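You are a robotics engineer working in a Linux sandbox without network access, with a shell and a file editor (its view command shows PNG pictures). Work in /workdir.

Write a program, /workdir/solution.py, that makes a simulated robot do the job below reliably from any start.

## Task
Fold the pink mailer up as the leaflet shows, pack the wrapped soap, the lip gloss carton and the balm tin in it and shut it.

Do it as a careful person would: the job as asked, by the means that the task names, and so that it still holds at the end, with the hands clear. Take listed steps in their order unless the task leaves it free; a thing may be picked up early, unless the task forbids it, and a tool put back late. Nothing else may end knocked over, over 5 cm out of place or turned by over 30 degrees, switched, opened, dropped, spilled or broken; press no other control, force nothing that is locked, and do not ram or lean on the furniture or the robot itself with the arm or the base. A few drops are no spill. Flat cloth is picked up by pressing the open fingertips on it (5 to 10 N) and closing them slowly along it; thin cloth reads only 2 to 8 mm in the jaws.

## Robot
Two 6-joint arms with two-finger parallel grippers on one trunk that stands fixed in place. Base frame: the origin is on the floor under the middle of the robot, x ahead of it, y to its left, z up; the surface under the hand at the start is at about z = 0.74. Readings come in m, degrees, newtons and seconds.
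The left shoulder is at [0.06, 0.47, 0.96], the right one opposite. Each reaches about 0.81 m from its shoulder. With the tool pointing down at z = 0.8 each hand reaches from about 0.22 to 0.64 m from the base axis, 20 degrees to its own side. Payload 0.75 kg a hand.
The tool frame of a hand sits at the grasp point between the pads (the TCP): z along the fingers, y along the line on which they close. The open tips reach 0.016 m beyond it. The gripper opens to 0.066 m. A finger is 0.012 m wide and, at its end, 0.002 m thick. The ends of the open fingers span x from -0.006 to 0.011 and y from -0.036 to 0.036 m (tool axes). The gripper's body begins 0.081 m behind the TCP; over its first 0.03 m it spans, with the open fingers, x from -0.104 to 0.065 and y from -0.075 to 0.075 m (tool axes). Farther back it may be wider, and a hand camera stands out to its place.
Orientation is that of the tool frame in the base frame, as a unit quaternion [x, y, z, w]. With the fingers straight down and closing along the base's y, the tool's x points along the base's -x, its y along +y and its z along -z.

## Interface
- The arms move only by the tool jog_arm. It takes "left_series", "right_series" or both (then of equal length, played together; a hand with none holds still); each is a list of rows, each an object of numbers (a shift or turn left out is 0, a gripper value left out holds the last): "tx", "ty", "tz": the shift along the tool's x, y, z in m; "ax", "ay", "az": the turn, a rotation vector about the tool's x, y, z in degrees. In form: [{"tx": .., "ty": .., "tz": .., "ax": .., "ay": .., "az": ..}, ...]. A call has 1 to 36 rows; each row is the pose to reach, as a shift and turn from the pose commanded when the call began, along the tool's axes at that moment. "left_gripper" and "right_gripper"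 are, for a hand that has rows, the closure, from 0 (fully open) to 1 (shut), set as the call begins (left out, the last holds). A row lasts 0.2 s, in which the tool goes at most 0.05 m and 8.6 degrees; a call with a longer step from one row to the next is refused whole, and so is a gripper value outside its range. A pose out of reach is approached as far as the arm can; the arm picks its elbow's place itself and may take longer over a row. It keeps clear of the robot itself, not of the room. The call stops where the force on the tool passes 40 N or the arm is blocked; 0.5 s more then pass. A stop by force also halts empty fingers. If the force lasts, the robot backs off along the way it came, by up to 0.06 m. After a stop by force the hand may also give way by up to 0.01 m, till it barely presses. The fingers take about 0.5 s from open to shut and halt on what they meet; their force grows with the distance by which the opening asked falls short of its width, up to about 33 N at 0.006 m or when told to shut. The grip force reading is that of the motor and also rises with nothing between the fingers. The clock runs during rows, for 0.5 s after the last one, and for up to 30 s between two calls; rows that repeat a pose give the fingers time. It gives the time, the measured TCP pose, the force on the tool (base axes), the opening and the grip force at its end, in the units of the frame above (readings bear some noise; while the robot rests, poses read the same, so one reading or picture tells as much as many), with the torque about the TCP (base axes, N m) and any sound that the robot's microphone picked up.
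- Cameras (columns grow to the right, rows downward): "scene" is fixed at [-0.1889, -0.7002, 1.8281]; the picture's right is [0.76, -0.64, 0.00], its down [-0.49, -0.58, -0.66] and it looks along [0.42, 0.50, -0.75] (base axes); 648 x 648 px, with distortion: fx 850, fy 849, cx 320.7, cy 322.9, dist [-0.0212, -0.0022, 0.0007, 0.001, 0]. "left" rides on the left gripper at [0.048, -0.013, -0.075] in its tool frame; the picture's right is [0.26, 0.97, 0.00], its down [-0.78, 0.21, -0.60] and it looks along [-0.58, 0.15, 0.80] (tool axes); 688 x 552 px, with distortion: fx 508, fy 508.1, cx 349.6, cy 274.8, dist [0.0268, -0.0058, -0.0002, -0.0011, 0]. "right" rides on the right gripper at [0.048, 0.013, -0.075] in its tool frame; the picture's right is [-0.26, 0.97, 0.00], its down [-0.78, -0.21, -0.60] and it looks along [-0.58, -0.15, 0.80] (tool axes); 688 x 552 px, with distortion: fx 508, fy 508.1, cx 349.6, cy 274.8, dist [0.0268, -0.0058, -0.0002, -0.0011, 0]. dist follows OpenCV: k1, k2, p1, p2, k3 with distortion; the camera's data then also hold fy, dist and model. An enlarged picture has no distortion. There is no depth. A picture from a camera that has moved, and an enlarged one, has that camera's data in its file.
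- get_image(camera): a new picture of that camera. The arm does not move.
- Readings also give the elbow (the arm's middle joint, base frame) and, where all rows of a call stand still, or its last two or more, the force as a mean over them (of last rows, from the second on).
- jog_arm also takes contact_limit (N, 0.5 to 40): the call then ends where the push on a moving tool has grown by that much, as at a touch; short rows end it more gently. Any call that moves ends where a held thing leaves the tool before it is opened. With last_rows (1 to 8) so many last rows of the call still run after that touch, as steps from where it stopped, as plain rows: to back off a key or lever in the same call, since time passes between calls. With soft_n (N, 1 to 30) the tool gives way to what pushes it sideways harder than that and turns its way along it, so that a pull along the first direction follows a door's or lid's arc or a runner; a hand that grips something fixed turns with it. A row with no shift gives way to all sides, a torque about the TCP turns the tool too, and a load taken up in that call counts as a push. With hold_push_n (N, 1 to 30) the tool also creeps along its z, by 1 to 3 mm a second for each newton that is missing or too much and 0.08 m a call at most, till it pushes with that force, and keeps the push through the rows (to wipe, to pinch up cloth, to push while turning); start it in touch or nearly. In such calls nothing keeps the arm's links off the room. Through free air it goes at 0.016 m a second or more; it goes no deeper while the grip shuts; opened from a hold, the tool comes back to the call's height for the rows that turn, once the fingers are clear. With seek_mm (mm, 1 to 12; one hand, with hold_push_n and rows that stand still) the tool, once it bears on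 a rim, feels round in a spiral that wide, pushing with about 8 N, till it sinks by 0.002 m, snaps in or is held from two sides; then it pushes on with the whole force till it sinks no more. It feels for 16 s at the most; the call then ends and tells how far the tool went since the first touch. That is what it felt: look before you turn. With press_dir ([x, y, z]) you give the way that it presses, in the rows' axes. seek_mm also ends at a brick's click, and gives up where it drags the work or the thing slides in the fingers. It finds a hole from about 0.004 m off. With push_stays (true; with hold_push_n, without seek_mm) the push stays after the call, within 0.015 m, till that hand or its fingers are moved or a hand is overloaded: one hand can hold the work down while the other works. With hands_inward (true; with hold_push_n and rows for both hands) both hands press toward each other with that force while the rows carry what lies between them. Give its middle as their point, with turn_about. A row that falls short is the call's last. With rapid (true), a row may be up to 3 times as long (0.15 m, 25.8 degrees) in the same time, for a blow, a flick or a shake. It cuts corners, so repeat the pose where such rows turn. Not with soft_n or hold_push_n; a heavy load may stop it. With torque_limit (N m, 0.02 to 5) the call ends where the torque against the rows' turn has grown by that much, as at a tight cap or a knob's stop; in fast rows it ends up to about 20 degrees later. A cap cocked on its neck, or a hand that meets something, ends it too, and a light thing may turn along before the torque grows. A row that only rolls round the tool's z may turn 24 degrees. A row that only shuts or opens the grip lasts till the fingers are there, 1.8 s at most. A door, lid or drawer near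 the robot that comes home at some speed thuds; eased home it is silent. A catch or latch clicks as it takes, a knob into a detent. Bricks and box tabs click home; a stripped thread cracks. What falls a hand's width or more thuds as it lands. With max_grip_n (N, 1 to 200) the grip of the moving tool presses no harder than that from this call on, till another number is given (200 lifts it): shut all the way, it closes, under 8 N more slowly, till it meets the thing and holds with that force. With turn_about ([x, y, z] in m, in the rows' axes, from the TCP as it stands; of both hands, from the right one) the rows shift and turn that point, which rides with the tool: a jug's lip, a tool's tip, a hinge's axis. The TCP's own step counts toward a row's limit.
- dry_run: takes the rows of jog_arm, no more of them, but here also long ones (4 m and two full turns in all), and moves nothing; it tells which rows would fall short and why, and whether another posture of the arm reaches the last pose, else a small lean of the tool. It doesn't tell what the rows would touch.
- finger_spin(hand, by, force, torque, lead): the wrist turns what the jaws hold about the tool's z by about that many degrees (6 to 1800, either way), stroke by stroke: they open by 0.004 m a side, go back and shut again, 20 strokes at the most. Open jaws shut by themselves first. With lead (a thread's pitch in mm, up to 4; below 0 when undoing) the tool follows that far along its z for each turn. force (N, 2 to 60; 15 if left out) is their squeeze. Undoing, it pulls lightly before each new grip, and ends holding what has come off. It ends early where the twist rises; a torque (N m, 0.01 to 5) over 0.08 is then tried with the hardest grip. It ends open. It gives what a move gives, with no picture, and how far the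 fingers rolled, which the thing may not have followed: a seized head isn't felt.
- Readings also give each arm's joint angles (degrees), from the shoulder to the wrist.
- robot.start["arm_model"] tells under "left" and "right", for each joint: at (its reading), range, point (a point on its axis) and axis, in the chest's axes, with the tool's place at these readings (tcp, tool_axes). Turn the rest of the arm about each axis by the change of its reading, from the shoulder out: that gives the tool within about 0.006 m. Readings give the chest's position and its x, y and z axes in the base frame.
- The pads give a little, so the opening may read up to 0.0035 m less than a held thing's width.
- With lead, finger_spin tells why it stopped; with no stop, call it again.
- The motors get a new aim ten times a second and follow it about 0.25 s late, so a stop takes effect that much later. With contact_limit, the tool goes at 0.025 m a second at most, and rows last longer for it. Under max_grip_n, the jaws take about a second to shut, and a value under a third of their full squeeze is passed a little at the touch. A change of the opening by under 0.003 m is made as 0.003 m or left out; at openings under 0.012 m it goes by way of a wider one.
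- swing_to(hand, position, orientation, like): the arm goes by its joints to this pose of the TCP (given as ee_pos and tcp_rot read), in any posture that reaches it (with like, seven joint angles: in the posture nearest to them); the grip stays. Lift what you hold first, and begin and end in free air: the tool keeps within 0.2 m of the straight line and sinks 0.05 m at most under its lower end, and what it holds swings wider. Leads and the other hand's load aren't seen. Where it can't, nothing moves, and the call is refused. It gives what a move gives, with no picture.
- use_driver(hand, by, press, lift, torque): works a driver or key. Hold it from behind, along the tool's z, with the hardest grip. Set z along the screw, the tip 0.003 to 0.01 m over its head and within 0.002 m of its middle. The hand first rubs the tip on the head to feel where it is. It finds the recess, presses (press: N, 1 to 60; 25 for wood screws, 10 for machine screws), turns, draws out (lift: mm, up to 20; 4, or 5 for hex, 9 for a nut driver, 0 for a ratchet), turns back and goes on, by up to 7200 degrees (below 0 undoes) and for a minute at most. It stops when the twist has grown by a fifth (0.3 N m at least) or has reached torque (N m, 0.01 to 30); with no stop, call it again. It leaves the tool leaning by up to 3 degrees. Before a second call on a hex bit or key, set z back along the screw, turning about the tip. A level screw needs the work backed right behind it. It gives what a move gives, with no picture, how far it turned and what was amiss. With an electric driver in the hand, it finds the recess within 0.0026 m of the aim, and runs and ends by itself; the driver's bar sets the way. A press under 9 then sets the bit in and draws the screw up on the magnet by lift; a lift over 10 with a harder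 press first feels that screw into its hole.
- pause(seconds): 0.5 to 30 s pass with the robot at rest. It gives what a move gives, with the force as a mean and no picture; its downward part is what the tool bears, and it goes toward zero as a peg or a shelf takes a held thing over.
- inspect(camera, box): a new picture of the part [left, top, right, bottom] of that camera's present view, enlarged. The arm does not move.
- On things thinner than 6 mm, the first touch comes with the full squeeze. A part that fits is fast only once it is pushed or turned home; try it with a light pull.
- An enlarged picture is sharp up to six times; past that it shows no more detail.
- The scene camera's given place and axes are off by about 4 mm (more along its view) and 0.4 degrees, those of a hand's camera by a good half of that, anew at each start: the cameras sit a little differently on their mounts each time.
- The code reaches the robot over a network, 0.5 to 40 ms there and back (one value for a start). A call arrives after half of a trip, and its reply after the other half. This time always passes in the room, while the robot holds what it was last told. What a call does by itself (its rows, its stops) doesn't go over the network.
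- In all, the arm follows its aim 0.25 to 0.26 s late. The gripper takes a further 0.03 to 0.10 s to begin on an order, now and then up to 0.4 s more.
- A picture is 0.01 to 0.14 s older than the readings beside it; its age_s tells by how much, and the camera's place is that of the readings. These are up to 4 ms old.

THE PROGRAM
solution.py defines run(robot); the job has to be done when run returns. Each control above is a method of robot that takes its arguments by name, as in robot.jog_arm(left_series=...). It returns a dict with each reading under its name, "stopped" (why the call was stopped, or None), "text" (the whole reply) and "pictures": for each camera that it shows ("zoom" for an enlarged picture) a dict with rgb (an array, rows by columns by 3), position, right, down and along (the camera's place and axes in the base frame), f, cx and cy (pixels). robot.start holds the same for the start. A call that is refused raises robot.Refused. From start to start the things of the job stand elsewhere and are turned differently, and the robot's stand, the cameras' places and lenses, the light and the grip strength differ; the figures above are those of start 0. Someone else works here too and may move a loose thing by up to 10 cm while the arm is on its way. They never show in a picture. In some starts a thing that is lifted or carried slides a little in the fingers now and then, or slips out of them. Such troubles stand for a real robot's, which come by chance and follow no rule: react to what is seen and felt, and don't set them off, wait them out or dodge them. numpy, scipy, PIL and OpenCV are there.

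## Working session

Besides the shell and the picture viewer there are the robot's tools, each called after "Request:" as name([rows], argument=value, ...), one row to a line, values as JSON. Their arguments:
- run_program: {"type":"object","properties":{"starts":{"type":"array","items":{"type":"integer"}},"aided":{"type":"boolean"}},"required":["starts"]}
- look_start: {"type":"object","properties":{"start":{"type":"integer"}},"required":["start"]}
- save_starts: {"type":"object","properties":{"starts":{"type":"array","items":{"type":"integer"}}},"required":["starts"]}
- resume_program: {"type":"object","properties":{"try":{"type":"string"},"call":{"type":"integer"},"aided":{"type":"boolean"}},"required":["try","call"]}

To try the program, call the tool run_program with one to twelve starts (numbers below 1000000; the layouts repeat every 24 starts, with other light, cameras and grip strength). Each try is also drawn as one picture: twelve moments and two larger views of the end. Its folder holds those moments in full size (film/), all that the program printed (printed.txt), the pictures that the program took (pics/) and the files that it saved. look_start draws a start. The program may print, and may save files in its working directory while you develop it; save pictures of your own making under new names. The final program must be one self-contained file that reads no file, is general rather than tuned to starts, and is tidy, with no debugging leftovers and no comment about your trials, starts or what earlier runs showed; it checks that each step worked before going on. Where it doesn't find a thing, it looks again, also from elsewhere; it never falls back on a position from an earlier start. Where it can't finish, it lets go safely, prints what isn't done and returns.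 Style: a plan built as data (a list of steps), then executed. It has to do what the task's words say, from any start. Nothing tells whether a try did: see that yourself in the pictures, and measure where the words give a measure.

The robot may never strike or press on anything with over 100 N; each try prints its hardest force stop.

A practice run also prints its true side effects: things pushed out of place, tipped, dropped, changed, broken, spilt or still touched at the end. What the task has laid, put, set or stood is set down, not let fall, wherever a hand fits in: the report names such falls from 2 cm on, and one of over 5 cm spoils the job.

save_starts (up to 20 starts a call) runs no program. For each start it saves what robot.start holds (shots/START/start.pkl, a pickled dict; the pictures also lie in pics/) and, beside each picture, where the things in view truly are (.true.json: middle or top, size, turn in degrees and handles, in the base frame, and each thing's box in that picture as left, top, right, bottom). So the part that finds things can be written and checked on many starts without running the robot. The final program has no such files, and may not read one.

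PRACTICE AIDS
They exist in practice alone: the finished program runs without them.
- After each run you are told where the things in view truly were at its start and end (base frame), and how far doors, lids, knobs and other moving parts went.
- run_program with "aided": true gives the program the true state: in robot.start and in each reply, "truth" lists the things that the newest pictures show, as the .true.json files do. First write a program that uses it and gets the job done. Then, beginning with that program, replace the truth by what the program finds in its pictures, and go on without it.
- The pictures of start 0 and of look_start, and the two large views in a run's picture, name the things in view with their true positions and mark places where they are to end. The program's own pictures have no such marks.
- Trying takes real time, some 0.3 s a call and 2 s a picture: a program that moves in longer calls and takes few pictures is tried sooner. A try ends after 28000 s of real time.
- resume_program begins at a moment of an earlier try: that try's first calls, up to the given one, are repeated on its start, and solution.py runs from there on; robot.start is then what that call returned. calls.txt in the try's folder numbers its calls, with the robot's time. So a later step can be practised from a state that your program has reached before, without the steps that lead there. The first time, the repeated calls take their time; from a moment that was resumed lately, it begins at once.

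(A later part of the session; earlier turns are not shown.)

```bash
cd /workdir; cat src/10_geometry.py src/20_arm.py
```

```text
import re

import cv2
import numpy as np
from scipy import ndimage
from scipy.optimize import least_squares
from scipy.sparse.csgraph import dijkstra
from scipy.spatial import ConvexHull
from scipy.spatial.transform import Rotation

# Lengths are in metres and angles in degrees unless a name says otherwise.
MM = 0.001
TABLE = 0.74
HANDS = ("left", "right")
SENSE = {"left": -1, "right": 1}
OTHER = {"left": "right", "right": "left"}
EX, EY, EZ = np.eye(3)


class Trouble(Exception):
    """A step that could not be done."""


# ---------------------------------------------------------------- geometry

def unit(v):
    v = np.asarray(v, float)
    return v / np.linalg.norm(v)


def turn(axis, degrees):
    return cv2.Rodrigues(np.asarray(axis, float) * np.radians(degrees))[0]


def pose(R, p=(0, 0, 0)):
    T = np.eye(4)
    T[:3, :3], T[:3, 3] = R, p
    return T


def shift(x=0.0, y=0.0, z=0.0):
    return pose(np.eye(3), (x, y, z))


def flat(x, y, yaw, z=0.0):
    return pose(turn(EZ, yaw), (x, y, z))


def yaw_of(T):
    return np.degrees(np.arctan2(T[1, 0], T[0, 0]))


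def inv(T):
    return pose(T[:3, :3].T, -T[:3, :3].T @ T[:3, 3])


def apply(T, points):
    return np.asarray(points, float) @ T[:3, :3].T + T[:3, 3]


def twist(x):
    """The pose of a shift (m) and a rotation vector (radians)."""
    return pose(cv2.Rodrigues(np.array(x[3:6], float))[0], x[:3])


def rotvec(R):
    return Rotation.from_matrix(R[:3, :3]).as_rotvec()


def apart(A, B):
    """Distance and angle between two poses."""
    cosine = (np.trace(A[:3, :3].T @ B[:3, :3]) - 1) / 2
    return np.linalg.norm(A[:3, 3] - B[:3, 3]), np.degrees(np.arccos(np.clip(cosine, -1, 1)))


def blend(A, B, s):
    R = A[:3, :3] @ cv2.Rodrigues(rotvec(A[:3, :3].T @ B[:3, :3]) * s)[0]
    return pose(R, A[:3, 3] * (1 - s) + B[:3, 3] * s)


def wrap(degrees, period=360):
    return (degrees + period / 2) % period - period / 2


def soften(r):
    """Residuals under a Cauchy loss."""
    return np.sign(r) * np.sqrt(np.log1p(r * r))


def facing(heading, tilt, roll=0.0):
    """Tool axes: fingers tilted from straight down toward a heading, then rolled.

    With no roll the jaws close along a level line and the camera is underneath."""
    return turn(EZ, heading) @ turn(EY, 180 - tilt) @ turn(EZ, roll)


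# ---------------------------------------------------------------- one arm

UPPER_ARM, FOREARM, WRIST_TO_TCP, ELBOW_BEND = 0.3059, 0.3, 0.1997, 11.23
JOINT_LOW = np.array([-172, -100, 16, -165, -100, -162.0])
JOINT_HIGH = np.array([172, 67.5, 172, 165, 122, 162.0])
JOINT_FRICTION = np.array([0.15, 0.57, 0.4, 0.13, 0.25, 0.1])    # degrees of lag
JOINT_DRAG = np.array([0.0, 0.09, 0.0, 0.0, 0.0, 0.0])           # more lag, per N m of weight
JOINT_SAG = np.array([0.0, 0.215, 0.12, 0.4, 0.4, 0.0])          # degrees per N m of weight
JOINT_GIVE = np.array([0.4, 0.19, 0.15, 0.6, 0.6, 2.0])          # degrees per N m of push
FULL_OPENING = 0.066
TIP_X, TIP_Z = 0.0032, 0.0159
FINGER_BALLS = np.array([(3, 1.5, 11, 5), (2, 5, -2, 9), (1, 9, -18, 14), (0, 15, -38, 21), (0, 15, -60, 25)]) * MM
HAND_BALLS = np.array([*[(0, y, -81, 23) for y in (-58, -29, 0, 29, 58)], (43, 10, -86, 29), (43, -10, -86, 29),
                       (0, 0, -120, 41), (0, 0, -160, 41), (-48, 0, -122, 24), (-84, 0, -108, 30)]) * MM
FOREARM_BALLS = 7


def tip(finger=0, opening=FULL_OPENING):
    """The end of a finger (-1 or 1 along the tool's y; 0 is between them), in tool axes."""
    return np.array([TIP_X, finger * opening / 2, TIP_Z])


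class Arm:
    """Kinematics of an arm, with what has been learnt of its offsets and friction."""

    push = np.zeros(3)                     # the force that the fingertips are to press with

    def __init__(self, name):
        self.name = name
        self.sense = -1 if name == "left" else 1
        self.shoulder = np.array([0.06, -0.47 * self.sense, 0.96])
        self.offset = np.zeros(6)          # true joint angles less their readings
        self.camera = np.eye(4)            # the camera's true pose in the tool frame
        self.bias = np.zeros((2, 6))       # lag that the model misses, going down and up
        self.lead = np.zeros(6)            # the way that each joint was last driven
        self.joints = self.aim = self.command = None
        self.opening = FULL_OPENING

    def chain(self, q):
        """The joints' axes, points on them and the tool's pose."""
        R1 = turn(EZ, self.sense * q[0])
        elbow = self.shoulder + R1 @ turn(EY, q[1] + ELBOW_BEND)[:, 2] * UPPER_ARM
        R2 = R1 @ turn(EY, q[1] + q[2])
        wrist = elbow + R2[:, 2] * FOREARM
        R3 = R2 @ turn(EZ, self.sense * q[3])
        R = R3 @ turn(EY, q[4]) @ turn(EZ, self.sense * q[5])
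        axes = np.array([self.sense * EZ, R1[:, 1], R1[:, 1],
                         self.sense * R2[:, 2], R3[:, 1], self.sense * R[:, 2]])
        points = np.array([self.shoulder, self.shoulder, elbow, wrist, wrist, wrist])
        return axes, points, pose(R, wrist + R[:, 2] * WRIST_TO_TCP)

    def tool(self, q=None):
        return self.chain(self.joints if q is None else q)[2]

    def jacobian(self, q):
        """Shift of the TCP for a degree of each joint."""
        axes, points, T = self.chain(q)
        return np.cross(axes, T[:3, 3] - points).T * np.radians(1)

    def solve(self, T):
        """Joint angles for a tool pose, or None where it is out of reach."""
        w = T[:3, 3] - WRIST_TO_TCP * T[:3, 2] - self.shoulder
        d = np.linalg.norm(w)
        if not 0.05 < d < UPPER_ARM + FOREARM:
            return None
        heading = np.degrees(np.arctan2(w[1], w[0]))
        bend = np.degrees(np.arccos((d * d - UPPER_ARM ** 2 - FOREARM ** 2) / (2 * UPPER_ARM * FOREARM)))
        lean = np.degrees(np.arctan2(np.hypot(w[0], w[1]), w[2])
                          - np.arccos((d * d + UPPER_ARM ** 2 - FOREARM ** 2) / (2 * UPPER_ARM * d)))
        R = (turn(EZ, heading) @ turn(EY, lean + bend)).T @ T[:3, :3]
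        roll, pitch, spin = np.degrees([np.arctan2(R[1, 2], R[0, 2]), np.arccos(np.clip(R[2, 2], -1, 1)),
                                        np.arctan2(R[2, 1], -R[2, 0])])
        return np.array([self.sense * heading, lean - ELBOW_BEND, bend + ELBOW_BEND,
                         self.sense * roll, pitch, self.sense * spin])

    def margin(self, T):
        """Degrees that a pose leaves to the joints' limits and to a straight wrist."""
        q = self.solve(T)
        if q is None:
            return -90.0
        q = q - self.offset
        return min((q - JOINT_LOW).min(), (JOINT_HIGH - q).min(), q[4] - 8)

    def body(self, q, opening=FULL_OPENING):
        """Balls that stand for the hand and the forearm: rows of a centre and a radius."""
        _, points, T = self.chain(q)
        balls = np.vstack([FINGER_BALLS + (0, opening / 2, 0, 0), FINGER_BALLS * (1, -1, 1, 1) - (0, opening / 2, 0, 0), HAND_BALLS])
        balls[:, :3] = apply(T, balls[:, :3])
        return np.vstack([balls, np.linspace([*points[3], 0.036], [*points[2], 0.05], FOREARM_BALLS)])

    def weight_torque(self, q):
        axes, points, T = self.chain(q)
        masses = ((0.79, 0.3 * points[1] + 0.7 * points[2], 1), (0.73, (points[2] + points[3]) / 2, 2),
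                  (0.115, points[3] + 0.04 * T[:3, 2], 4), (0.6, apply(T, (-0.015, 0, -0.1)), 5))
        torque = np.zeros(6)
        for mass, centre, last in masses:
            lever = centre - points[:last + 1]
            torque[:last + 1] += 9.81 * mass * (lever[:, 0] * axes[:last + 1, 1] - lever[:, 1] * axes[:last + 1, 0])
        return torque

    def order(self, q, lead):
        """The pose to command for the joints to come to rest at q when driven the ways of lead."""
        up = (lead + 1) / 2
        weight = self.weight_torque(q)
        lag = JOINT_SAG * weight - (JOINT_FRICTION + JOINT_DRAG * abs(weight)) * lead
        lag += self.bias[0] * (1 - up) + self.bias[1] * up - JOINT_GIVE * np.degrees(self.jacobian(q).T @ self.push)
        return self.tool(q - self.offset - lag)

    def read(self, reply):
        """Take the joints from a reply, refined by the finer reading of the TCP."""
        q = np.array(reply[self.name + "_joint angles"], float)[[0, 1, 3, 4, 5, 6]]
        J = self.jacobian(q)
        miss = np.array(reply[self.name + "_ee_pos"]) - self.tool(q)[:3, 3]
        q += J.T @ np.linalg.solve(J @ J.T + np.eye(3) * (0.12 * MM / 0.05) ** 2, miss)
        self.joints = q + self.offset
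        self.opening = reply[self.name + "_opening"]

    def rest(self):
        """The robot holds the arm where it is read."""
        self.command = self.tool(self.joints - self.offset)
        self.aim, self.lead, self.push = self.joints.copy(), np.zeros(6), np.zeros(3)

    def learn(self, moved):
        """Take up the lag seen after a move through free air."""
        for j in np.flatnonzero((abs(self.lead) > 0.99) & moved):
            self.bias[int(self.lead[j] > 0), j] += np.clip(0.85 * (self.joints[j] - self.aim[j]), -0.5, 0.5)
        self.bias = np.clip(self.bias, -0.8, 0.8)


# ---------------------------------------------------------------- both arms

class Rig:
    """Moves both arms along paths of true tool poses."""

    def __init__(self, robot):
        self.robot, self.clicks = robot, 0
        self.arms = {name: Arm(name) for name in HANDS}
        self.note(robot.start)
        for arm in self.arms.values():
            arm.rest()
            arm.camera = inv(arm.command) @ camera_pose(robot.start["pictures"][arm.name])

    def note(self, reply):
        self.reply = reply
        self.clicks += sum(line.count("click") for line in reply.get("text", "").splitlines() if line.startswith("heard"))
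        for arm in self.arms.values():
            arm.read(reply)

    def anchor(self, names=HANDS):
        """Make the commanded poses known."""
        for arm in (self.arms[name] for name in names):
            self.note(self.robot.swing_to(
                hand=arm.name, position=arm.command[:3, 3].tolist(),
                orientation=Rotation.from_matrix(arm.command[:3, :3]).as_quat().tolist()))

    def picture(self, camera):
        return self.robot.get_image(camera=camera)["pictures"][camera]

    def send(self, orders, jaws, **options):
        """Play commanded poses; tell whether they ran to their end."""
        while any(orders.values()):
            call, played = dict(options), 36
            for name, poses in orders.items():
                steps = [inv(self.arms[name].command) @ T for T in poses[:played]]
                call[name + "_series"] = [
                    dict(zip(("tx", "ty", "tz", "ax", "ay", "az"), [*S[:3, 3].tolist(), *np.degrees(rotvec(S)).tolist()]))
                    for S in steps]
                if name in jaws:
                    call[name + "_gripper"] = float(np.clip(1 - jaws[name] / FULL_OPENING, 0, 1))
            self.note(self.robot.jog_arm(**call))
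            stop = self.reply["stopped"] or ""
            if "held thing left" in stop:
                row = re.search(r"row (\d+)", stop)
                played = min(int(row.group(1)) if row else 1, len(steps))
                orders = self.rejoin({name: poses[played - 1:] for name, poses in orders.items()})
            elif "commanded pose is now the measured" in stop:
                idle = {name: [arm.command] for name, arm in self.arms.items() if name not in orders and arm.push.any()}
                rows = self.rejoin(idle, moved=[name for name in HANDS if name not in idle])
                if idle:
                    self.send({name: rows[name] for name in idle}, {})
                return False
            elif "out of reach" in self.reply["text"]:
                self.recover(orders)
                return False
            else:
                for name, poses in orders.items():
                    self.arms[name].command = poses[:played][-1]
                orders = {name: poses[played:] for name, poses in orders.items()}
        return True

    def rejoin(self, rest, moved=()):
        """After a stop, the orders that lead both hands back to the rest of their way."""
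        kept = {arm: (arm.aim, arm.lead, arm.push) for name, arm in self.arms.items() if name not in moved}
        count = max([1, *map(len, rest.values())])
        rest = {name: rest.get(name, [arm.command] * count) for name, arm in self.arms.items()}
        self.recover(HANDS)
        for arm, state in kept.items():
            arm.aim, arm.lead, arm.push = state
        orders = {name: [arm.command] for name, arm in self.arms.items()}
        self.extend(orders, {name: poses[0] for name, poses in rest.items()})
        return {name: orders[name][1:] + rest[name][1:] for name in HANDS}

    def recover(self, names):
        """After a stop, take up from where the hands are."""
        for arm in (self.arms[name] for name in names):
            arm.rest()
            arm.command = arm.order(arm.aim, arm.lead)
        try:
            self.anchor(names)
        except self.robot.Refused:
            for name in names:
                self.arms[name].rest()

    def play(self, tracks, jaws=None, pushes=None, wait=0, free=False, **options):
        """Follow rows of true joint angles, leading each joint by its friction."""
        jaws, pushes = jaws or {}, pushes or {}
        arms = [self.arms[name] for name in set(tracks) | set(jaws)]
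        count = max([len(rows) for rows in tracks.values()] + [1])
        before = {arm.name: arm.joints.copy() for arm in arms}
        orders = {arm.name: [arm.command] for arm in arms}
        for k in range(count):
            goals, leads = {}, {}
            for arm in arms:
                rows = tracks.get(arm.name, [arm.aim])
                goals[arm] = rows[min(k, len(rows) - 1)]
                leads[arm] = np.clip(arm.lead + (goals[arm] - arm.aim) / 0.04, -1, 1)
            if any(abs(leads[arm] - arm.lead)[1:3].max() > 1 for arm in arms):
                self.extend(orders, {arm.name: arm.order(arm.aim, leads[arm]) for arm in arms})
            for arm in arms:
                arm.bias *= np.exp(-abs(goals[arm] - arm.aim) / 25)
                arm.aim, arm.lead = goals[arm], leads[arm]
                arm.push = pushes[arm.name][k] if arm.name in pushes else arm.push
            self.extend(orders, {arm.name: arm.order(arm.aim, arm.lead) for arm in arms})
        done = self.send({name: poses[1:] + poses[-1:] * wait for name, poses in orders.items()}, jaws, **options)
        if done and free:
            for arm in arms:
                arm.learn(abs(arm.joints - before[arm.name]) > 0.15)
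        return done

    @staticmethod
    def extend(orders, poses):
        """Add one pose for each hand, in as many rows as the longest step needs."""
        gaps = [apart(orders[name][-1], T) for name, T in poses.items()]
        count = int(max(max(d / 0.047, a / 8.0) for d, a in gaps)) + 1
        for name, T in poses.items():
            last = orders[name][-1]
            orders[name] += [blend(last, T, (k + 1) / count) for k in range(count)]

    def reach(self, name, T):
        q = self.arms[name].solve(T)
        if q is None:
            raise Trouble(f"a pose is out of the {name} hand's reach")
        return q

    def line(self, ways, speed=0.05, forces=None, **options):
        """Go straight through the poses given for each hand, pushing with the forces given for them."""
        ways = {name: [way] if isinstance(way, np.ndarray) else list(way) for name, way in ways.items()}
        at = {name: self.arms[name].tool(self.arms[name].aim) for name in ways}
        tracks, pushes = {name: [] for name in ways}, {name: [self.arms[name].push] for name in forces or {}}
        for k in range(max(map(len, ways.values()))):
            to = {name: way[min(k, len(way) - 1)] for name, way in ways.items()}
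            longest = max(max(d, a * 0.0015) for d, a in (apart(at[name], to[name]) for name in ways))
            count = int(longest / (0.2 * speed) + 0.8) or 1
            for name in ways:
                tracks[name] += [self.reach(name, blend(at[name], to[name], (i + 1) / count)) for i in range(count)]
            for name, rows in pushes.items():
                rows += list(np.linspace(rows[-1], forces[name][k], count + 1)[1:])
            at = to
        return self.play(tracks, pushes={name: rows[1:] for name, rows in pushes.items()}, **options)

    def glide(self, ways, **options):
        """Go through the poses given for each hand by turning the joints evenly."""
        ways = {name: [way] if isinstance(way, np.ndarray) else list(way) for name, way in ways.items()}
        at = {name: self.arms[name].aim for name in ways}
        tracks = {name: [] for name in ways}
        legs = max(map(len, ways.values()))
        for k in range(legs):
            to = {name: self.reach(name, way[min(k, len(way) - 1)]) for name, way in ways.items()}
            count = int(max((abs(to[name] - at[name]) / (3.5, 3.5, 4.5, 6, 6, 7)).max() for name in ways)) + 1
            shares = list((np.arange(count) + 1) / count)
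            if k == legs - 1:
                shares[-1:] = [1 - 0.4 / count, 1 - 0.1 / count, 1]
            for name in ways:
                tracks[name] += [at[name] + (to[name] - at[name]) * s for s in shares]
            at = to
        return self.play(tracks, **{"free": True, **options})

    def settle(self, *names, within=0.6 * MM):
        """Correct hands that stand in free air until they are where they were sent."""
        for _ in range(4):
            orders = {}
            for arm in (self.arms[name] for name in names):
                miss, J = arm.aim - arm.joints, arm.jacobian(arm.aim)
                if np.linalg.norm(J @ miss) > within:
                    wrong = np.linalg.norm(J, axis=0) * abs(miss) > within / 3
                    arm.lead[wrong] = np.sign(miss[wrong])
                    orders[arm.name] = wrong
            if not orders:
                return
            self.play({name: [self.arms[name].aim] for name in orders})
            for name, wrong in orders.items():
                self.arms[name].learn(wrong)

    def press(self, forces):
        """Have hands that touch something press down on it from where they are."""
        orders = {}
        for name, force in forces.items():
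            arm = self.arms[name]
            first, start = arm.push, arm.tool(arm.aim)
            start[2, 3] = arm.tool()[2, 3]
            arm.aim, orders[name] = self.reach(name, start), []
            for share in (0.25, 0.5, 0.75, 1, 1):
                arm.push = first * (1 - share) - EZ * force * share
                orders[name].append(arm.order(arm.aim, arm.lead))
        return self.send(orders, {})

    def jaws(self, openings, wait=3, **options):
        return self.play({}, jaws=openings, wait=wait, **options)
```

```bash
cd /workdir; cat src/30_camera.py src/40_blank.py src/45_mailer.py src/47_ways.py src/50_survey.py
```

```text
# ---------------------------------------------------------------- cameras

def camera_pose(picture):
    R = np.column_stack([picture["right"], picture["down"], picture["along"]])
    return pose(Rotation.from_matrix(R).as_matrix(), picture["position"])


def pixels(picture, points):
    """Where points, given in the camera's axes, lie in the picture."""
    depth = np.maximum(points[..., 2], 1e-3)
    x, y = points[..., 0] / depth, points[..., 1] / depth
    if picture.get("dist") is not None:
        k1, k2, p1, p2, _ = picture["dist"]
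        r2 = np.minimum(x * x + y * y, 2)
        gain = 1 + k1 * r2 + k2 * r2 * r2
        x, y = (x * gain + 2 * p1 * x * y + p2 * (r2 + 2 * x * x),
                y * gain + p1 * (r2 + 2 * y * y) + 2 * p2 * x * y)
    return np.stack([picture["cx"] + picture["f"] * x, picture["cy"] + picture.get("fy", picture["f"]) * y], -1)


def sample(image, at):
    at = np.clip(at, -1e4, 1e4).astype(np.float32)
    return cv2.remap(image, at[..., 0], at[..., 1], cv2.INTER_LINEAR, borderMode=cv2.BORDER_REPLICATE)


def in_view(picture, at, border=3):
    height, width = picture["rgb"].shape[:2]
    return (at[..., 0] > border) & (at[..., 0] < width - 1 - border) & \
        (at[..., 1] > border) & (at[..., 1] < height - 1 - border)


def edge_normals(picture, T, points, along, inside):
    """Picture places of edge points and the normals there that lead away from the inside points."""
    at = pixels(picture, apply(T, points))
    tangent = pixels(picture, apply(T, points + 1e-4 * along)) - at
    normal = tangent[:, ::-1] * (1, -1) / (np.linalg.norm(tangent, axis=1, keepdims=True) + 1e-12)
    return at, normal * np.sign(((at - pixels(picture, apply(T, inside))) * normal).sum(1, keepdims=True))


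def finger_outline():
    """Points, directions and inner points of the open fingers' ends as the hand's camera sees them."""
    points, along = [], []
    for side in (-1, 1):
        for share, back in zip(np.linspace(0.15, 0.85, 8), np.linspace(2, 16, 8)):
            points += [(8.05 - 9.67 * share, side * 33, 15.9),
                       (-1.62 - 0.352 * back, side * (33 + 0.095 * back), 15.9 - back),
                       (8.05 + 0.209 * back, side * (35.9 + 0.408 * back), 15.9 - back)]
            along += [(1, 0, 0), (-0.352, side * 0.095, -1), (0.209, side * 0.408, -1)]
    points = np.array(points) * MM
    return points, np.array(along, float), np.sign(points) * (0, 0.034, 0) + (0.002, 0, 0.006)


def fit_mount(pictures, camera):
    """The camera's pose in the tool frame, from where the open fingers show in its pictures."""
    points, along, inside = finger_outline()
    greys = [cv2.GaussianBlur(p["rgb"].astype(np.float32).mean(2), (0, 0), 0.8) for p in pictures]
    x = np.zeros(6)
    for span in (40, 25, 12, 6, 3):
        at, normal = edge_normals(pictures[0], inv(camera @ twist(x)), points, along, inside)
        steps = np.arange(-span, span + 0.01, 0.25)
        rise = 0
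        for grey in greys:
            profile = sample(grey, at[:, None] + steps[:, None] * normal[:, None])
            rise += ndimage.gaussian_filter1d(profile, 3, order=1) / (ndimage.minimum_filter1d(profile, 25) + 40)
        seen = at + steps[rise.argmax(1), None] * normal

        def misses(x):
            across = ((pixels(pictures[0], apply(inv(camera @ twist(x)), points)) - seen) * normal).sum(1)
            return np.r_[soften(across / max(span / 6, 0.5)), x[:3] / 0.0025, x[3:] / 0.004]
        x = least_squares(misses, x, x_scale=0.003).x
    return camera @ twist(x)


def pink_map(picture):
    """A picture that is positive on the pink card, and the brightness as a share of the card's."""
    if "pink" not in picture:
        smooth = cv2.GaussianBlur(picture["rgb"].astype(np.float32), (0, 0), 0.8) + 8
        red, green, blue = np.moveaxis(smooth, 2, 0)
        hue, light = np.log(blue / green) + 0.9 * np.log(red / green), smooth.max(2)
        lit = light > 0.35 * np.percentile(light, 80)
        wood = min(np.percentile(hue[lit], 15), -0.12)
        rosy = lit & (hue > max(wood + 0.3, 0.05))
        card = np.median(hue[rosy]) if rosy.sum() > 500 else 0.27
        light /= np.median(light[rosy]) if rosy.sum() > 500 else 200
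        picture["hue"] = ((hue - wood) / (card - wood)).astype(np.float32)
        picture["light"] = light
        picture["pink"] = np.minimum(picture["hue"] - 0.6, light - 0.55).astype(np.float32)
    return picture["pink"], picture["light"]


# ---------------------------------------------------------------- the flat blank
# The mailer's frame lies on the table under the middle of its floor: x (u) runs to the
# right along the front wall, y (v) toward the lid.

CARD = 3 * MM
HALF_OUTLINE = np.array([
    (0, -111), (6, -113), (9.5, -117), (11, -122), (90.6, -122), (90.6, -120.4), (120, -118.4), (145, -104.8),
    (145, -66.4), (141.4, -62.4), (141.4, -60.5), (156.4, -60.5), (156.4, -56.4), (224.4, -53.2), (224.4, -42),
    (227.5, -40), (227.5, -22), (224.4, -20), (224.4, 20), (227.5, 22), (227.5, 40), (224.4, 42), (224.4, 53.2),
    (156.4, 56.4), (156.4, 60.5), (141.4, 60.5), (141.4, 62.4), (145, 66.4), (145, 104.4), (120, 118.2),
    (90.6, 120.2), (90.6, 122.6), (82, 122.6), (82, 125), (91, 126.6), (100, 131), (108.4, 137), (116.4, 144.6),
    (124.4, 154.4), (130.4, 162.6), (136, 173), (136, 211.6), (82, 230), (82, 237.2), (77.4, 237.2), (77.4, 273),
    (75.4, 281.6), (70.4, 288.8), (63.6, 293), (57, 294), (0, 294)]) * MM
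OUTLINE = np.vstack([HALF_OUTLINE[:-1], (HALF_OUTLINE * (-1, 1))[:0:-1]])
SLOTS = [(np.array([(-2.3, -12.3), (-2.3, 12.3), (2.3, 12.3), (2.3, -12.3)]) + (u, v)) * MM
         for u in (-86.9, 86.9) for v in (-31, 31)]


def along_polygon(polygon, step, shortest=4 * MM):
    """Points spread over a polygon's sides, and the sides' directions."""
    points, along = [], []
    for a, b in zip(polygon, np.roll(polygon, -1, 0)):
        length = np.linalg.norm(b - a)
        if length >= shortest:
            count = max(1, int(length / step))
            points += [a + (b - a) * (k + 0.5) / count for k in range(count)]
            along += [(b - a) / length] * count
    return np.array(points), np.array(along)


def blank_edges():
    parts = [along_polygon(OUTLINE, 4 * MM)] + [along_polygon(slot, 8 * MM) for slot in SLOTS]
    points, along = (np.vstack(rows) for rows in zip(*parts))
    points, along = np.insert(points, 2, CARD, 1), np.insert(along, 2, 0, 1)
    return points, along, points + np.cross(EZ, along) * MM


def match_blank(picture, T, span):
    """Find the blank's edges near where they would be with the blank at T in the camera's axes."""
    pink, light = pink_map(picture)
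    points, along, inside = blank_edges()
    at, normal = edge_normals(picture, T, points, along, inside)
    steps = np.arange(-span, span + 0.01, 0.5 if span < 12 else 1)
    profile = sample(pink, at[:, None] + steps[:, None] * normal[:, None])
    leaves = (profile[:, :-1] > 0) & (profile[:, 1:] <= 0)
    where = steps[:-1] + (steps[1] - steps[0]) * profile[:, :-1] / np.where(leaves, -np.diff(profile), 1)
    if span > 8:
        leaves &= sample(light, at[:, None] + (where + 14)[..., None] * normal[:, None]) > 0.3
    nearest = np.arange(len(at)), np.where(leaves, abs(where), 1e9).argmin(1)
    found = leaves[nearest] & in_view(picture, at) & (apply(T, points)[:, 2] > 0.03)
    return points[found], (at + where[nearest][:, None] * normal)[found], normal[found]


def blank_misses(picture, T, match):
    points, seen, normal = match
    return ((pixels(picture, apply(T, points)) - seen) * normal).sum(1)


def fit_blank(picture, guess, slack=(0.02, 0.1), spans=(70, 50, 35, 20, 10, 5, 3)):
    """The blank's pose in the camera's axes, and the edges that agree with it."""
    x = np.zeros(6)
    for span in spans:
        match = match_blank(picture, twist(x) @ guess, span)
        x = least_squares(lambda x: np.r_[soften(blank_misses(picture, twist(x) @ guess, match) / max(span / 6, 0.6)),
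                                          x[:3] / slack[0], x[3:] / slack[1]],
                          x, max_nfev=15, x_scale=[0.01] * 3 + [0.05] * 3).x
    T = twist(x) @ guess
    good = abs(blank_misses(picture, T, match)) < 1.2
    return T, tuple(part[good] for part in match)


def table_view(picture, image, step=0.004, z=TABLE):
    """An image of a fixed camera, seen from straight above: rows along x, columns along y."""
    x, y = np.meshgrid(np.arange(0, 0.9, step), np.arange(-0.65, 0.7, step), indexing="ij")
    at = pixels(picture, apply(inv(camera_pose(picture)), np.stack([x, y, np.full_like(x, z)], -1)))
    return sample(image, at), in_view(picture, at, 0), (0, -0.65)


def find_blank(picture):
    """The flat blank's pose on the table in the scene picture, and the share of it that shows."""
    step = 0.004
    pink, light = pink_map(picture)
    score = np.where(pink > 0, 1.0, np.where((picture["hue"] < 0.35) & (light > 0.4), -1.0, 0)).astype(np.float32)
    view, shown, corner = table_view(picture, score, step)
    view = cv2.copyMakeBorder(view * shown, 85, 85, 85, 85, cv2.BORDER_CONSTANT)
    best = (-1e9,)
    for yaw in range(-180, 180, 3):
        shape = np.zeros((171, 171), np.float32)
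        corners = (OUTLINE @ turn(EZ, yaw)[:2, :2].T / step + 85)[:, ::-1]
        cv2.fillPoly(shape, [np.round(corners * 16).astype(np.int32)], 1, shift=4)
        fit = cv2.matchTemplate(view, 2 * shape - cv2.dilate(shape, np.ones((9, 9))), cv2.TM_CCORR) / shape.sum()
        row, column = np.unravel_index(fit.argmax(), fit.shape)
        best = max(best, (fit.max(), corner[0] + row * step, corner[1] + column * step, yaw))
    x, seeing = np.array(best[1:]), inv(camera_pose(picture))
    for span in (10, 6, 4, 3):
        match = match_blank(picture, seeing @ flat(*x, TABLE), span)
        if len(match[0]) < 30:
            return flat(*x, TABLE), 0.0
        x = least_squares(lambda x: soften(blank_misses(picture, seeing @ flat(*x, TABLE), match)),
                          x, x_scale=(0.01, 0.01, 3)).x
    return flat(*x, TABLE), (abs(blank_misses(picture, seeing @ flat(*x, TABLE), match)) < 1.5).sum() / len(blank_edges()[0])


def calibrate(arms, views, guess):
    """Joint offsets of both arms and the blank's pose, from hand pictures of the flat blank.

    A view is an arm, its joint readings, and the blank's pose in that camera with its edges."""
    start = np.r_[guess[:2, 3], yaw_of(guess), TABLE]

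    def misses(x, floor):
        out = [(x[:4] - start) / (0.012, 0.012, 1.5, 0.002), (x[4:].reshape(2, 6) / (2, 1.5, 1.5, 4, 4, 4)).ravel()]
        for arm, readings, seen, match in views:
            offset = x[4:10] if arm.name == "left" else x[10:]
            error = inv(seen) @ inv(arm.tool(readings + offset) @ arm.camera) @ flat(*x[:4])
            points = match[0]
            middle = points.mean(0)
            out.append(soften(np.r_[(apply(error, middle) - middle) / 0.0012, rotvec(error) / 0.004] / floor) * floor)
        return np.concatenate(out)
    x = np.r_[start, arms["left"].offset, arms["right"].offset]
    for floor in (20, 4, 2):
        x = least_squares(misses, x, args=(floor,), x_scale=np.r_[0.01, 0.01, 1, 0.01, np.ones(12)]).x
    spread = np.sqrt(np.mean(misses(x, 2)[16:] ** 2))
    return flat(*x[:4]), {"left": x[4:10], "right": x[10:]}, spread


# ---------------------------------------------------------------- the mailer's panels

def both_halves(half):
    return half + [(-u, v) for u, v in half[::-1] if u]


def panel_table():
    """For each panel: its parent, a point of its crease, the way out from it, and its outline (mm, laid flat)."""
    table = {
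        "floor": (None, (0, 0), (0, 0), both_halves([(94, -59.5), (94, 59.5)])),
        "front wall": ("floor", (0, -59.5), (0, -1),
                       both_halves([(0, -111), (6, -113), (9.5, -117), (11, -122), (90.6, -122), (90.6, -59.5)])),
        "back wall": ("floor", (0, 59.5), (0, 1), both_halves([(90.6, 59.5), (90.6, 122.5), (82, 122.5)])),
        "lid": ("back wall", (0, 122.5), (0, 1), both_halves([(82, 122.5), (82, 230), (82, 237), (77.4, 237)])),
        "tuck flap": ("lid", (0, 237), (0, 1), both_halves(
            [(77.4, 237), (77.4, 273), (75.4, 281.6), (70.4, 288.8), (63.6, 293), (57, 294)]))}
    ear = [(90.6, 62.4), (141.4, 62.4), (145, 66.4), (145, 104.6), (120, 118.3), (90.6, 120.3)]
    for side, sense in (("left", -1), ("right", 1)):
        for name, parent, crease, outline in (
                ("front ear", "front wall", 90.6, [(u, -v) for u, v in ear[::-1]]),
                ("back ear", "back wall", 90.6, ear),
                ("outer wall", "floor", 94, [(94, -60.5), (157, -60.5), (157, -56.4), (157, 56.4), (157, 60.5), (94, 60.5)]),
                ("wall top", side + " outer wall", 157, [(157, -56.4), (164, -56.1), (164, 56.1), (157, 56.4)]),
                ("inner wall", side + " wall top", 164, [
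                    (164, -56.1), (224.4, -53.2), (224.4, -42), (227.5, -40), (227.5, -22), (224.4, -20), (224.4, 20),
                    (227.5, 22), (227.5, 40), (224.4, 42), (224.4, 53.2), (164, 56.1)]),
                ("lid wing", "lid", 82, [(82, 125), (91, 126.6), (100, 131), (108.4, 137), (116.4, 144.6), (124.4, 154.4),
                                         (130.4, 162.6), (136, 173), (136, 211.6), (82, 230)])):
            table[f"{side} {name}"] = (parent, (sense * crease, 0), (sense, 0), [(sense * u, v) for u, v in outline[::sense]])
    return {name: (parent, np.array([*point, 1.5]) * MM, np.array([*out, 0.0]), np.array(outline) * MM)
            for name, (parent, point, out, outline) in table.items()}


PANELS = panel_table()


def panel_poses(angles):
    """For each panel, the pose that takes it from the flat blank to its folded place."""
    poses = {}
    for name, (parent, point, out, _) in PANELS.items():
        if parent is None:
            poses[name] = np.eye(4)
        else:
            R = turn(np.cross(out, EZ), angles.get(name, 0.0))
            poses[name] = poses[parent] @ pose(R, point - R @ point)
    return poses


# ---------------------------------------------------------------- ways through free air

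STAND_X, STAND_Z, BOARD_Y, BOARD_Z, CLEARANCE = 0.18, 0.83, -0.02, 0.765, 0.025
PANEL_SIDES = {name: ConvexHull(panel[3]).equations for name, panel in PANELS.items()}


def parked(name):
    return pose(facing(0, 0), (0.32, 0.47 if name == "left" else -0.42, 1.0))


def free_bounds(blank):
    """How far ahead and aside the room counts as free; the leaflet stands behind the blank."""
    return max(0.585, blank[0, 3] + 0.275), max(0.65, blank[1, 3] + 0.53)


def room_gap(arm, balls, bounds):
    """The gap between an arm's balls and the robot's stand, its shoulder and the bounds of the room."""
    x, y, z, radius = np.moveaxis(balls, -1, 0)
    shoulder = np.hypot(x - arm.shoulder[0], y - arm.shoulder[1]) - 0.085
    shoulder[..., 1 - FOREARM_BALLS:] = 1
    gaps = np.maximum(x - STAND_X, z - STAND_Z), shoulder, bounds[0] + 0.25 * (z - TABLE) - x, bounds[1] - abs(y)
    return (np.min(gaps, 0) - radius).min(-1)


def work_gap(balls, panels, others):
    """The gap between balls and the table, the board, the mailer's panels and other balls."""
    centres, radius = balls[..., :3], balls[..., 3]
    gaps = [centres[..., 2] - TABLE, np.maximum(centres[..., 1] - BOARD_Y, centres[..., 2] - BOARD_Z),
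            (np.linalg.norm(centres[..., None, :] - others[:, :3], axis=-1) - others[:, 3]).min(-1)]
    for name, T in panels.items():
        points, sides = apply(inv(T), centres), PANEL_SIDES[name]
        beside = np.maximum((points[..., :2] @ sides[:, :2].T + sides[:, 2]).max(-1), 0)
        gaps.append(np.hypot(beside, points[..., 2] - CARD / 2) - CARD / 2)
    return (np.min(gaps, 0) - radius).min(-1)


def find_way(arm, goal, gap, middle):
    """Poses that lead a hand to a goal by even turns of its joints, as clear as the way's ends allow.

    The gap is a function of rows of joint angles; detours lead up and away from the given middle."""
    ends, stops = [arm.tool(arm.aim), goal], [parked(arm.name)]
    for T in ends:
        away = unit((T[:3, 3] - middle) * (1, 1, 0) + 1e-6)
        upright = facing(np.degrees(np.arctan2(*(T[:3, 3] - arm.shoulder)[1::-1])), 0)
        upright = upright @ turn(EZ, yaw_of(upright.T @ T[:3, :3]))
        for draw, out in ((0, 0), (0.04, 0), (0.08, 0), (0.03, 0.05)):
            for rise, share in ((0, 0), (0.05, 0), (0.11, 0), (0.11, 0.5), (0.19, 0), (0.19, 0.7)):
                place = T[:3, 3] - draw * T[:3, 2] + out * away + rise * EZ
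                stops.append(pose(blend(T, pose(upright), share)[:3, :3], place))
    stops = ends + [T for T in stops if arm.margin(T) > 6 and arm.solve(T)[2] < 150]
    joints = np.array([arm.aim] + [arm.solve(T) for T in stops[1:]])
    lengths = np.linalg.norm((joints[:, None] - joints) * (7, 7, 6, 2.5, 3.5, 1.5), axis=2) * MM
    costs, tested, at_ends = lengths + 0.03, np.zeros(lengths.shape, bool), gap(joints[:2])
    for _ in range(300):
        before, way = dijkstra(costs, indices=0, return_predecessors=True)[1], [1]
        while way[0]:
            way.insert(0, before[way[0]])
        legs = [leg for leg in zip(way, way[1:]) if not tested[leg]]
        if not legs:
            break
        for i, j in legs:
            rows = np.linspace(joints[i], joints[j], int(lengths[i, j] / 0.02) + 3)
            places = np.array([arm.tool(q)[:3, 3] for q in rows])
            allowed = [at + 0.2 * np.linalg.norm(places - T[:3, 3], axis=1) for at, T in zip(at_ends, ends)]
            lack = np.maximum(np.minimum(CLEARANCE, np.min(allowed, 0)) - gap(rows), 0).max()
            costs[i, j] += 15 * lack + 2500 * lack ** 2
            tested[i, j] = True
    return [stops[k] for k in way[1:]]
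# ---------------------------------------------------------------- getting to know the place

def survey_poses(arm, blank, count=6):
    """Poses of varied joint angles from which a hand's camera sees the flat blank, in the order of a short tour."""
    def roomy(T):
        if arm.margin(T) < 8 or arm.solve(T)[2] > 142:
            return False
        balls = arm.body(arm.solve(T)) - (0, 0, 0.03, 0)
        return room_gap(arm, balls, free_bounds(blank)) > 0.03 and (balls[:, 2] - balls[:, 3]).min() > TABLE + 0.04

    def distance(q, others):
        return min(np.linalg.norm((q - other) * (1.5, 1.5, 1.5, 1, 1.5, 0.5)) for other in others)
    options, chance = [], np.random.default_rng(0)
    for _ in range(3000):
        u, v, swing, tilt, roll, away = chance.uniform((-0.09, -0.04, -50, 0, -100, 0.21), (0.09, 0.13, 50, 55, 100, 0.42))
        target = apply(blank, (u, v, 0))
        R = facing(np.degrees(np.arctan2(*(target - arm.shoulder)[1::-1])) + swing, tilt, roll)
        sight = R @ arm.camera[:3, 2]
        T = pose(R, target - away * sight - R @ arm.camera[:3, 3])
        if sight[2] < -0.6 and roomy(T) and abs(arm.solve(T)[3]) < 75:
            options.append((arm.solve(T), away))
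    tour, chosen = [arm.solve(parked(arm.name))], [np.mean([q for q, _ in options], 0)] if options else []
    for _ in range(min(count, len(options))):
        chosen.append(max(options, key=lambda option: distance(option[0], chosen) / option[1] ** 1.5)[0])
    chosen = chosen[1:]
    while chosen:
        tour.append(chosen.pop(int(np.argmin([distance(q, tour[-1:]) for q in chosen]))))
    return [arm.tool(q) for q in tour[1:]]


def survey(rig):
    """Find the flat blank and calibrate both arms and their cameras on it."""
    rig.anchor()
    rig.glide({name: parked(name) for name in HANDS})
    scene = rig.picture("scene")
    blank, share = find_blank(scene)
    if share < 0.2:
        raise Trouble("the flat mailer was not found")
    views = []
    for name, arm in rig.arms.items():
        pictures, error = [], np.eye(4)
        for T in survey_poses(arm, blank):
            rig.glide({name: T})
            picture = rig.picture(name)
            seen, match = fit_blank(picture, inv(arm.tool() @ arm.camera) @ blank)
            pictures.append(picture)
            if len(match[0]) > 60:
                views.append((arm, arm.joints - arm.offset, seen, match))
        arm.camera = fit_mount(pictures, arm.camera)
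        rig.glide({name: parked(name)})
    blank, offsets, spread = calibrate(rig.arms, views, blank)
    for name, arm in rig.arms.items():
        change = offsets[name] - arm.offset
        arm.offset, arm.aim, arm.joints = offsets[name], arm.aim + change, arm.joints + change
    return blank, scene, views, spread
```

```bash
cd /workdir; cat src/55_job.py
```

```text
# ---------------------------------------------------------------- poses at the mailer
# From here on, places on the mailer are given in mm in its own frame.

def between(x, table):
    """A row of a table, interpolated at x in its first column."""
    table = np.array(table, float)
    return [np.interp(x, table[:, 0], column) for column in table.T[1:]]


def tip_corners(finger, opening):
    return np.array([(x, side * (opening / 2 + y), TIP_Z) for x in (-0.0016, 0.008) for y in (0, 0.0025)
                     for side in ((finger,) if finger else (-1, 1))])


def fingertip(point, R, finger=0, opening=0.0, toward=-EZ):
    """The tool pose in which a fingertip, coming in the given direction, just touches a point."""
    corners = tip_corners(finger, opening * MM)
    middle = corners.mean(0)
    return pose(R, np.array(point) * MM - R @ middle - toward * ((corners - middle) @ R.T @ toward).max())


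def pushing(panel, angles, spot, R, finger=0, opening=0.0, gap=0.0):
    """The tool pose with a fingertip on a panel's outer face, and the way that it pushes."""
    T = panel_poses(angles)[panel]
    return fingertip(apply(T, np.array([*spot, -gap]) * MM) / MM, R, finger, opening, T[:3, 2]), T[:3, 2]


def pinching(panel, angles, along, height, roll, lean=0.0):
    """The tool pose with a panel between the jaws, their tips at a height above its crease."""
    _, point, out, _ = PANELS[panel]
    R = turn(EZ, lean) @ facing(np.degrees(np.arctan2(-out[1], -out[0])), 90, roll)
    tips = point + (out * height + abs(out[[1, 0, 2]]) * along) * MM
    return panel_poses(angles)[panel] @ pose(R, tips - R @ tip(0))


def rocked(degrees):
    """The mailer's pose when it is tipped back about the crease of its back wall."""
    R, point = turn(EX, -degrees), np.array([0, 0.0595, 0])
    return pose(R, point - R @ point)


def up(mm):
    return shift(z=mm * MM)


def back(T, mm):
    """A tool pose drawn back along the fingers."""
    return T @ shift(z=-mm * MM)


class Job:
    """The rig, what is known of the mailer, and moves given in the mailer's frame."""

    def __init__(self, rig, blank):
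        self.rig, self.box, self.rock = rig, blank, 0.0
        self.bounds = free_bounds(blank)
        self.angles = {name: 0.0 for name in PANELS if name != "floor"}

    def place(self, station):
        return shift(-np.clip(0.625 - self.bounds[0], 0, 0.025)) @ flat(*station, self.box[2, 3])

    def ease(self, hand, poses, box=None):
        """How well a hand gets to poses: its least margin, in degrees to the joints' limits or in mm to the room."""
        arm, box = self.rig.arms[hand], self.box if box is None else box
        margin = min(arm.margin(box @ T) for T in poses)
        if margin < 0:
            return margin
        joints = np.array([arm.solve(box @ T) for T in poses])
        return min(margin, 162 - joints[:, 2].max(), room_gap(arm, np.array([*map(arm.body, joints)]), self.bounds).min() / MM + 12)

    def check_grip(self, hand, thing, least=0.8, most=7):
        if not least < self.rig.arms[hand].opening / MM < most:
            raise Trouble(f"the {hand} hand has no hold of the {thing}")

    def look_closely(self, hand):
        """Refine the flat blank's place with a hand's camera."""
        arm, picture = self.rig.arms[hand], self.rig.picture(hand)
        camera = arm.tool() @ arm.camera
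        seen, match = fit_blank(picture, inv(camera) @ self.box, slack=(0.003, 0.01), spans=(35, 20, 10, 5, 3))
        if len(match[0]) > 25:
            middle = match[0].mean(0)
            self.box = self.box @ shift((apply(inv(self.box) @ camera @ seen, middle) - middle)[0])

    def confirm(self):
        pass

    def at(self, hand):
        arm = self.rig.arms[hand]
        return inv(self.box) @ arm.tool(arm.aim)

    def bearing(self, hand, u=0, v=0):
        """The heading from a hand's shoulder to a place."""
        way = apply(self.box, (u * MM, v * MM, 0)) - self.rig.arms[hand].shoulder
        return np.degrees(np.arctan2(way[1], way[0])) - yaw_of(self.box)

    def panels(self):
        return {name: self.box @ rocked(self.rock) @ T for name, T in panel_poses(self.angles).items()}

    def travel(self, hand, goal, opening=None):
        """Take a hand through free air to a pose in the base frame."""
        def gap(rows):
            balls = np.array([arm.body(q, width) for q in rows])
            return np.minimum(room_gap(arm, balls, self.bounds), work_gap(balls, panels, other.body(other.aim, other.opening)))
        arm, other, panels = self.rig.arms[hand], self.rig.arms[OTHER[hand]], self.panels()
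        width = arm.opening if opening is None else opening * MM
        self.rig.reach(hand, goal)
        if not self.rig.glide({hand: find_way(arm, goal, gap, self.box[:3, 3])}, jaws={} if opening is None else {hand: width}):
            raise Trouble(f"the {hand} hand was stopped on its way")

    def go(self, hand, T, opening=None):
        self.travel(hand, self.box @ T, opening)

    def move(self, ways, forces=None, **options):
        forces = {hand: np.broadcast_to(rows, (len(ways[hand]), 3)) @ self.box[:3, :3].T for hand, rows in (forces or {}).items()}
        return self.rig.line({hand: [self.box @ T for T in way] for hand, way in ways.items()}, forces=forces, **options)

    def line(self, hand, *poses, forces=None, opening=None, **options):
        jaws = {} if opening is None else {hand: opening * MM}
        return self.move({hand: poses}, None if forces is None else {hand: forces}, jaws=jaws, **options)

    def jaws(self, hand, opening, **options):
        return self.rig.jaws({hand: opening * MM}, **options)

    def push_through(self, hand, contacts, force, speed=0.07):
        """Follow contacts (a pose and the way that it pushes), allowing for the card's force."""
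        return self.line(hand, *[T for T, _ in contacts], forces=[way * force for _, way in contacts], speed=speed)

    def hold_down(self, hand, spot, R, force):
        """Pin the mailer to the table with shut fingers."""
        self.go(hand, fingertip((*spot, 40), R), opening=0)
        self.line(hand, fingertip((*spot, 9), R), free=True)
        self.line(hand, fingertip((*spot, -1), R), speed=0.02)
        self.rig.press({hand: force})

    def let_up(self, hand, height=30):
        self.line(hand, up(4) @ self.at(hand), up(height) @ self.at(hand), forces=np.zeros(3), speed=0.12)

    def grip(self, hand, force):
        """Shut the jaws until they stand still, and tell their opening."""
        arm, before = self.rig.arms[hand], np.inf
        while before - arm.opening > MM:
            before = arm.opening
            self.jaws(hand, 0, max_grip_n=force, wait=4)
        return arm.opening / MM

    def park(self, *hands):
        for hand in hands:
            arm = self.rig.arms[hand]
            if apart(arm.tool(arm.aim), parked(hand))[0] > 0.01:
                self.travel(hand, parked(hand))

    def wait(self, seconds):
        self.rig.note(self.rig.robot.pause(seconds=seconds))
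```

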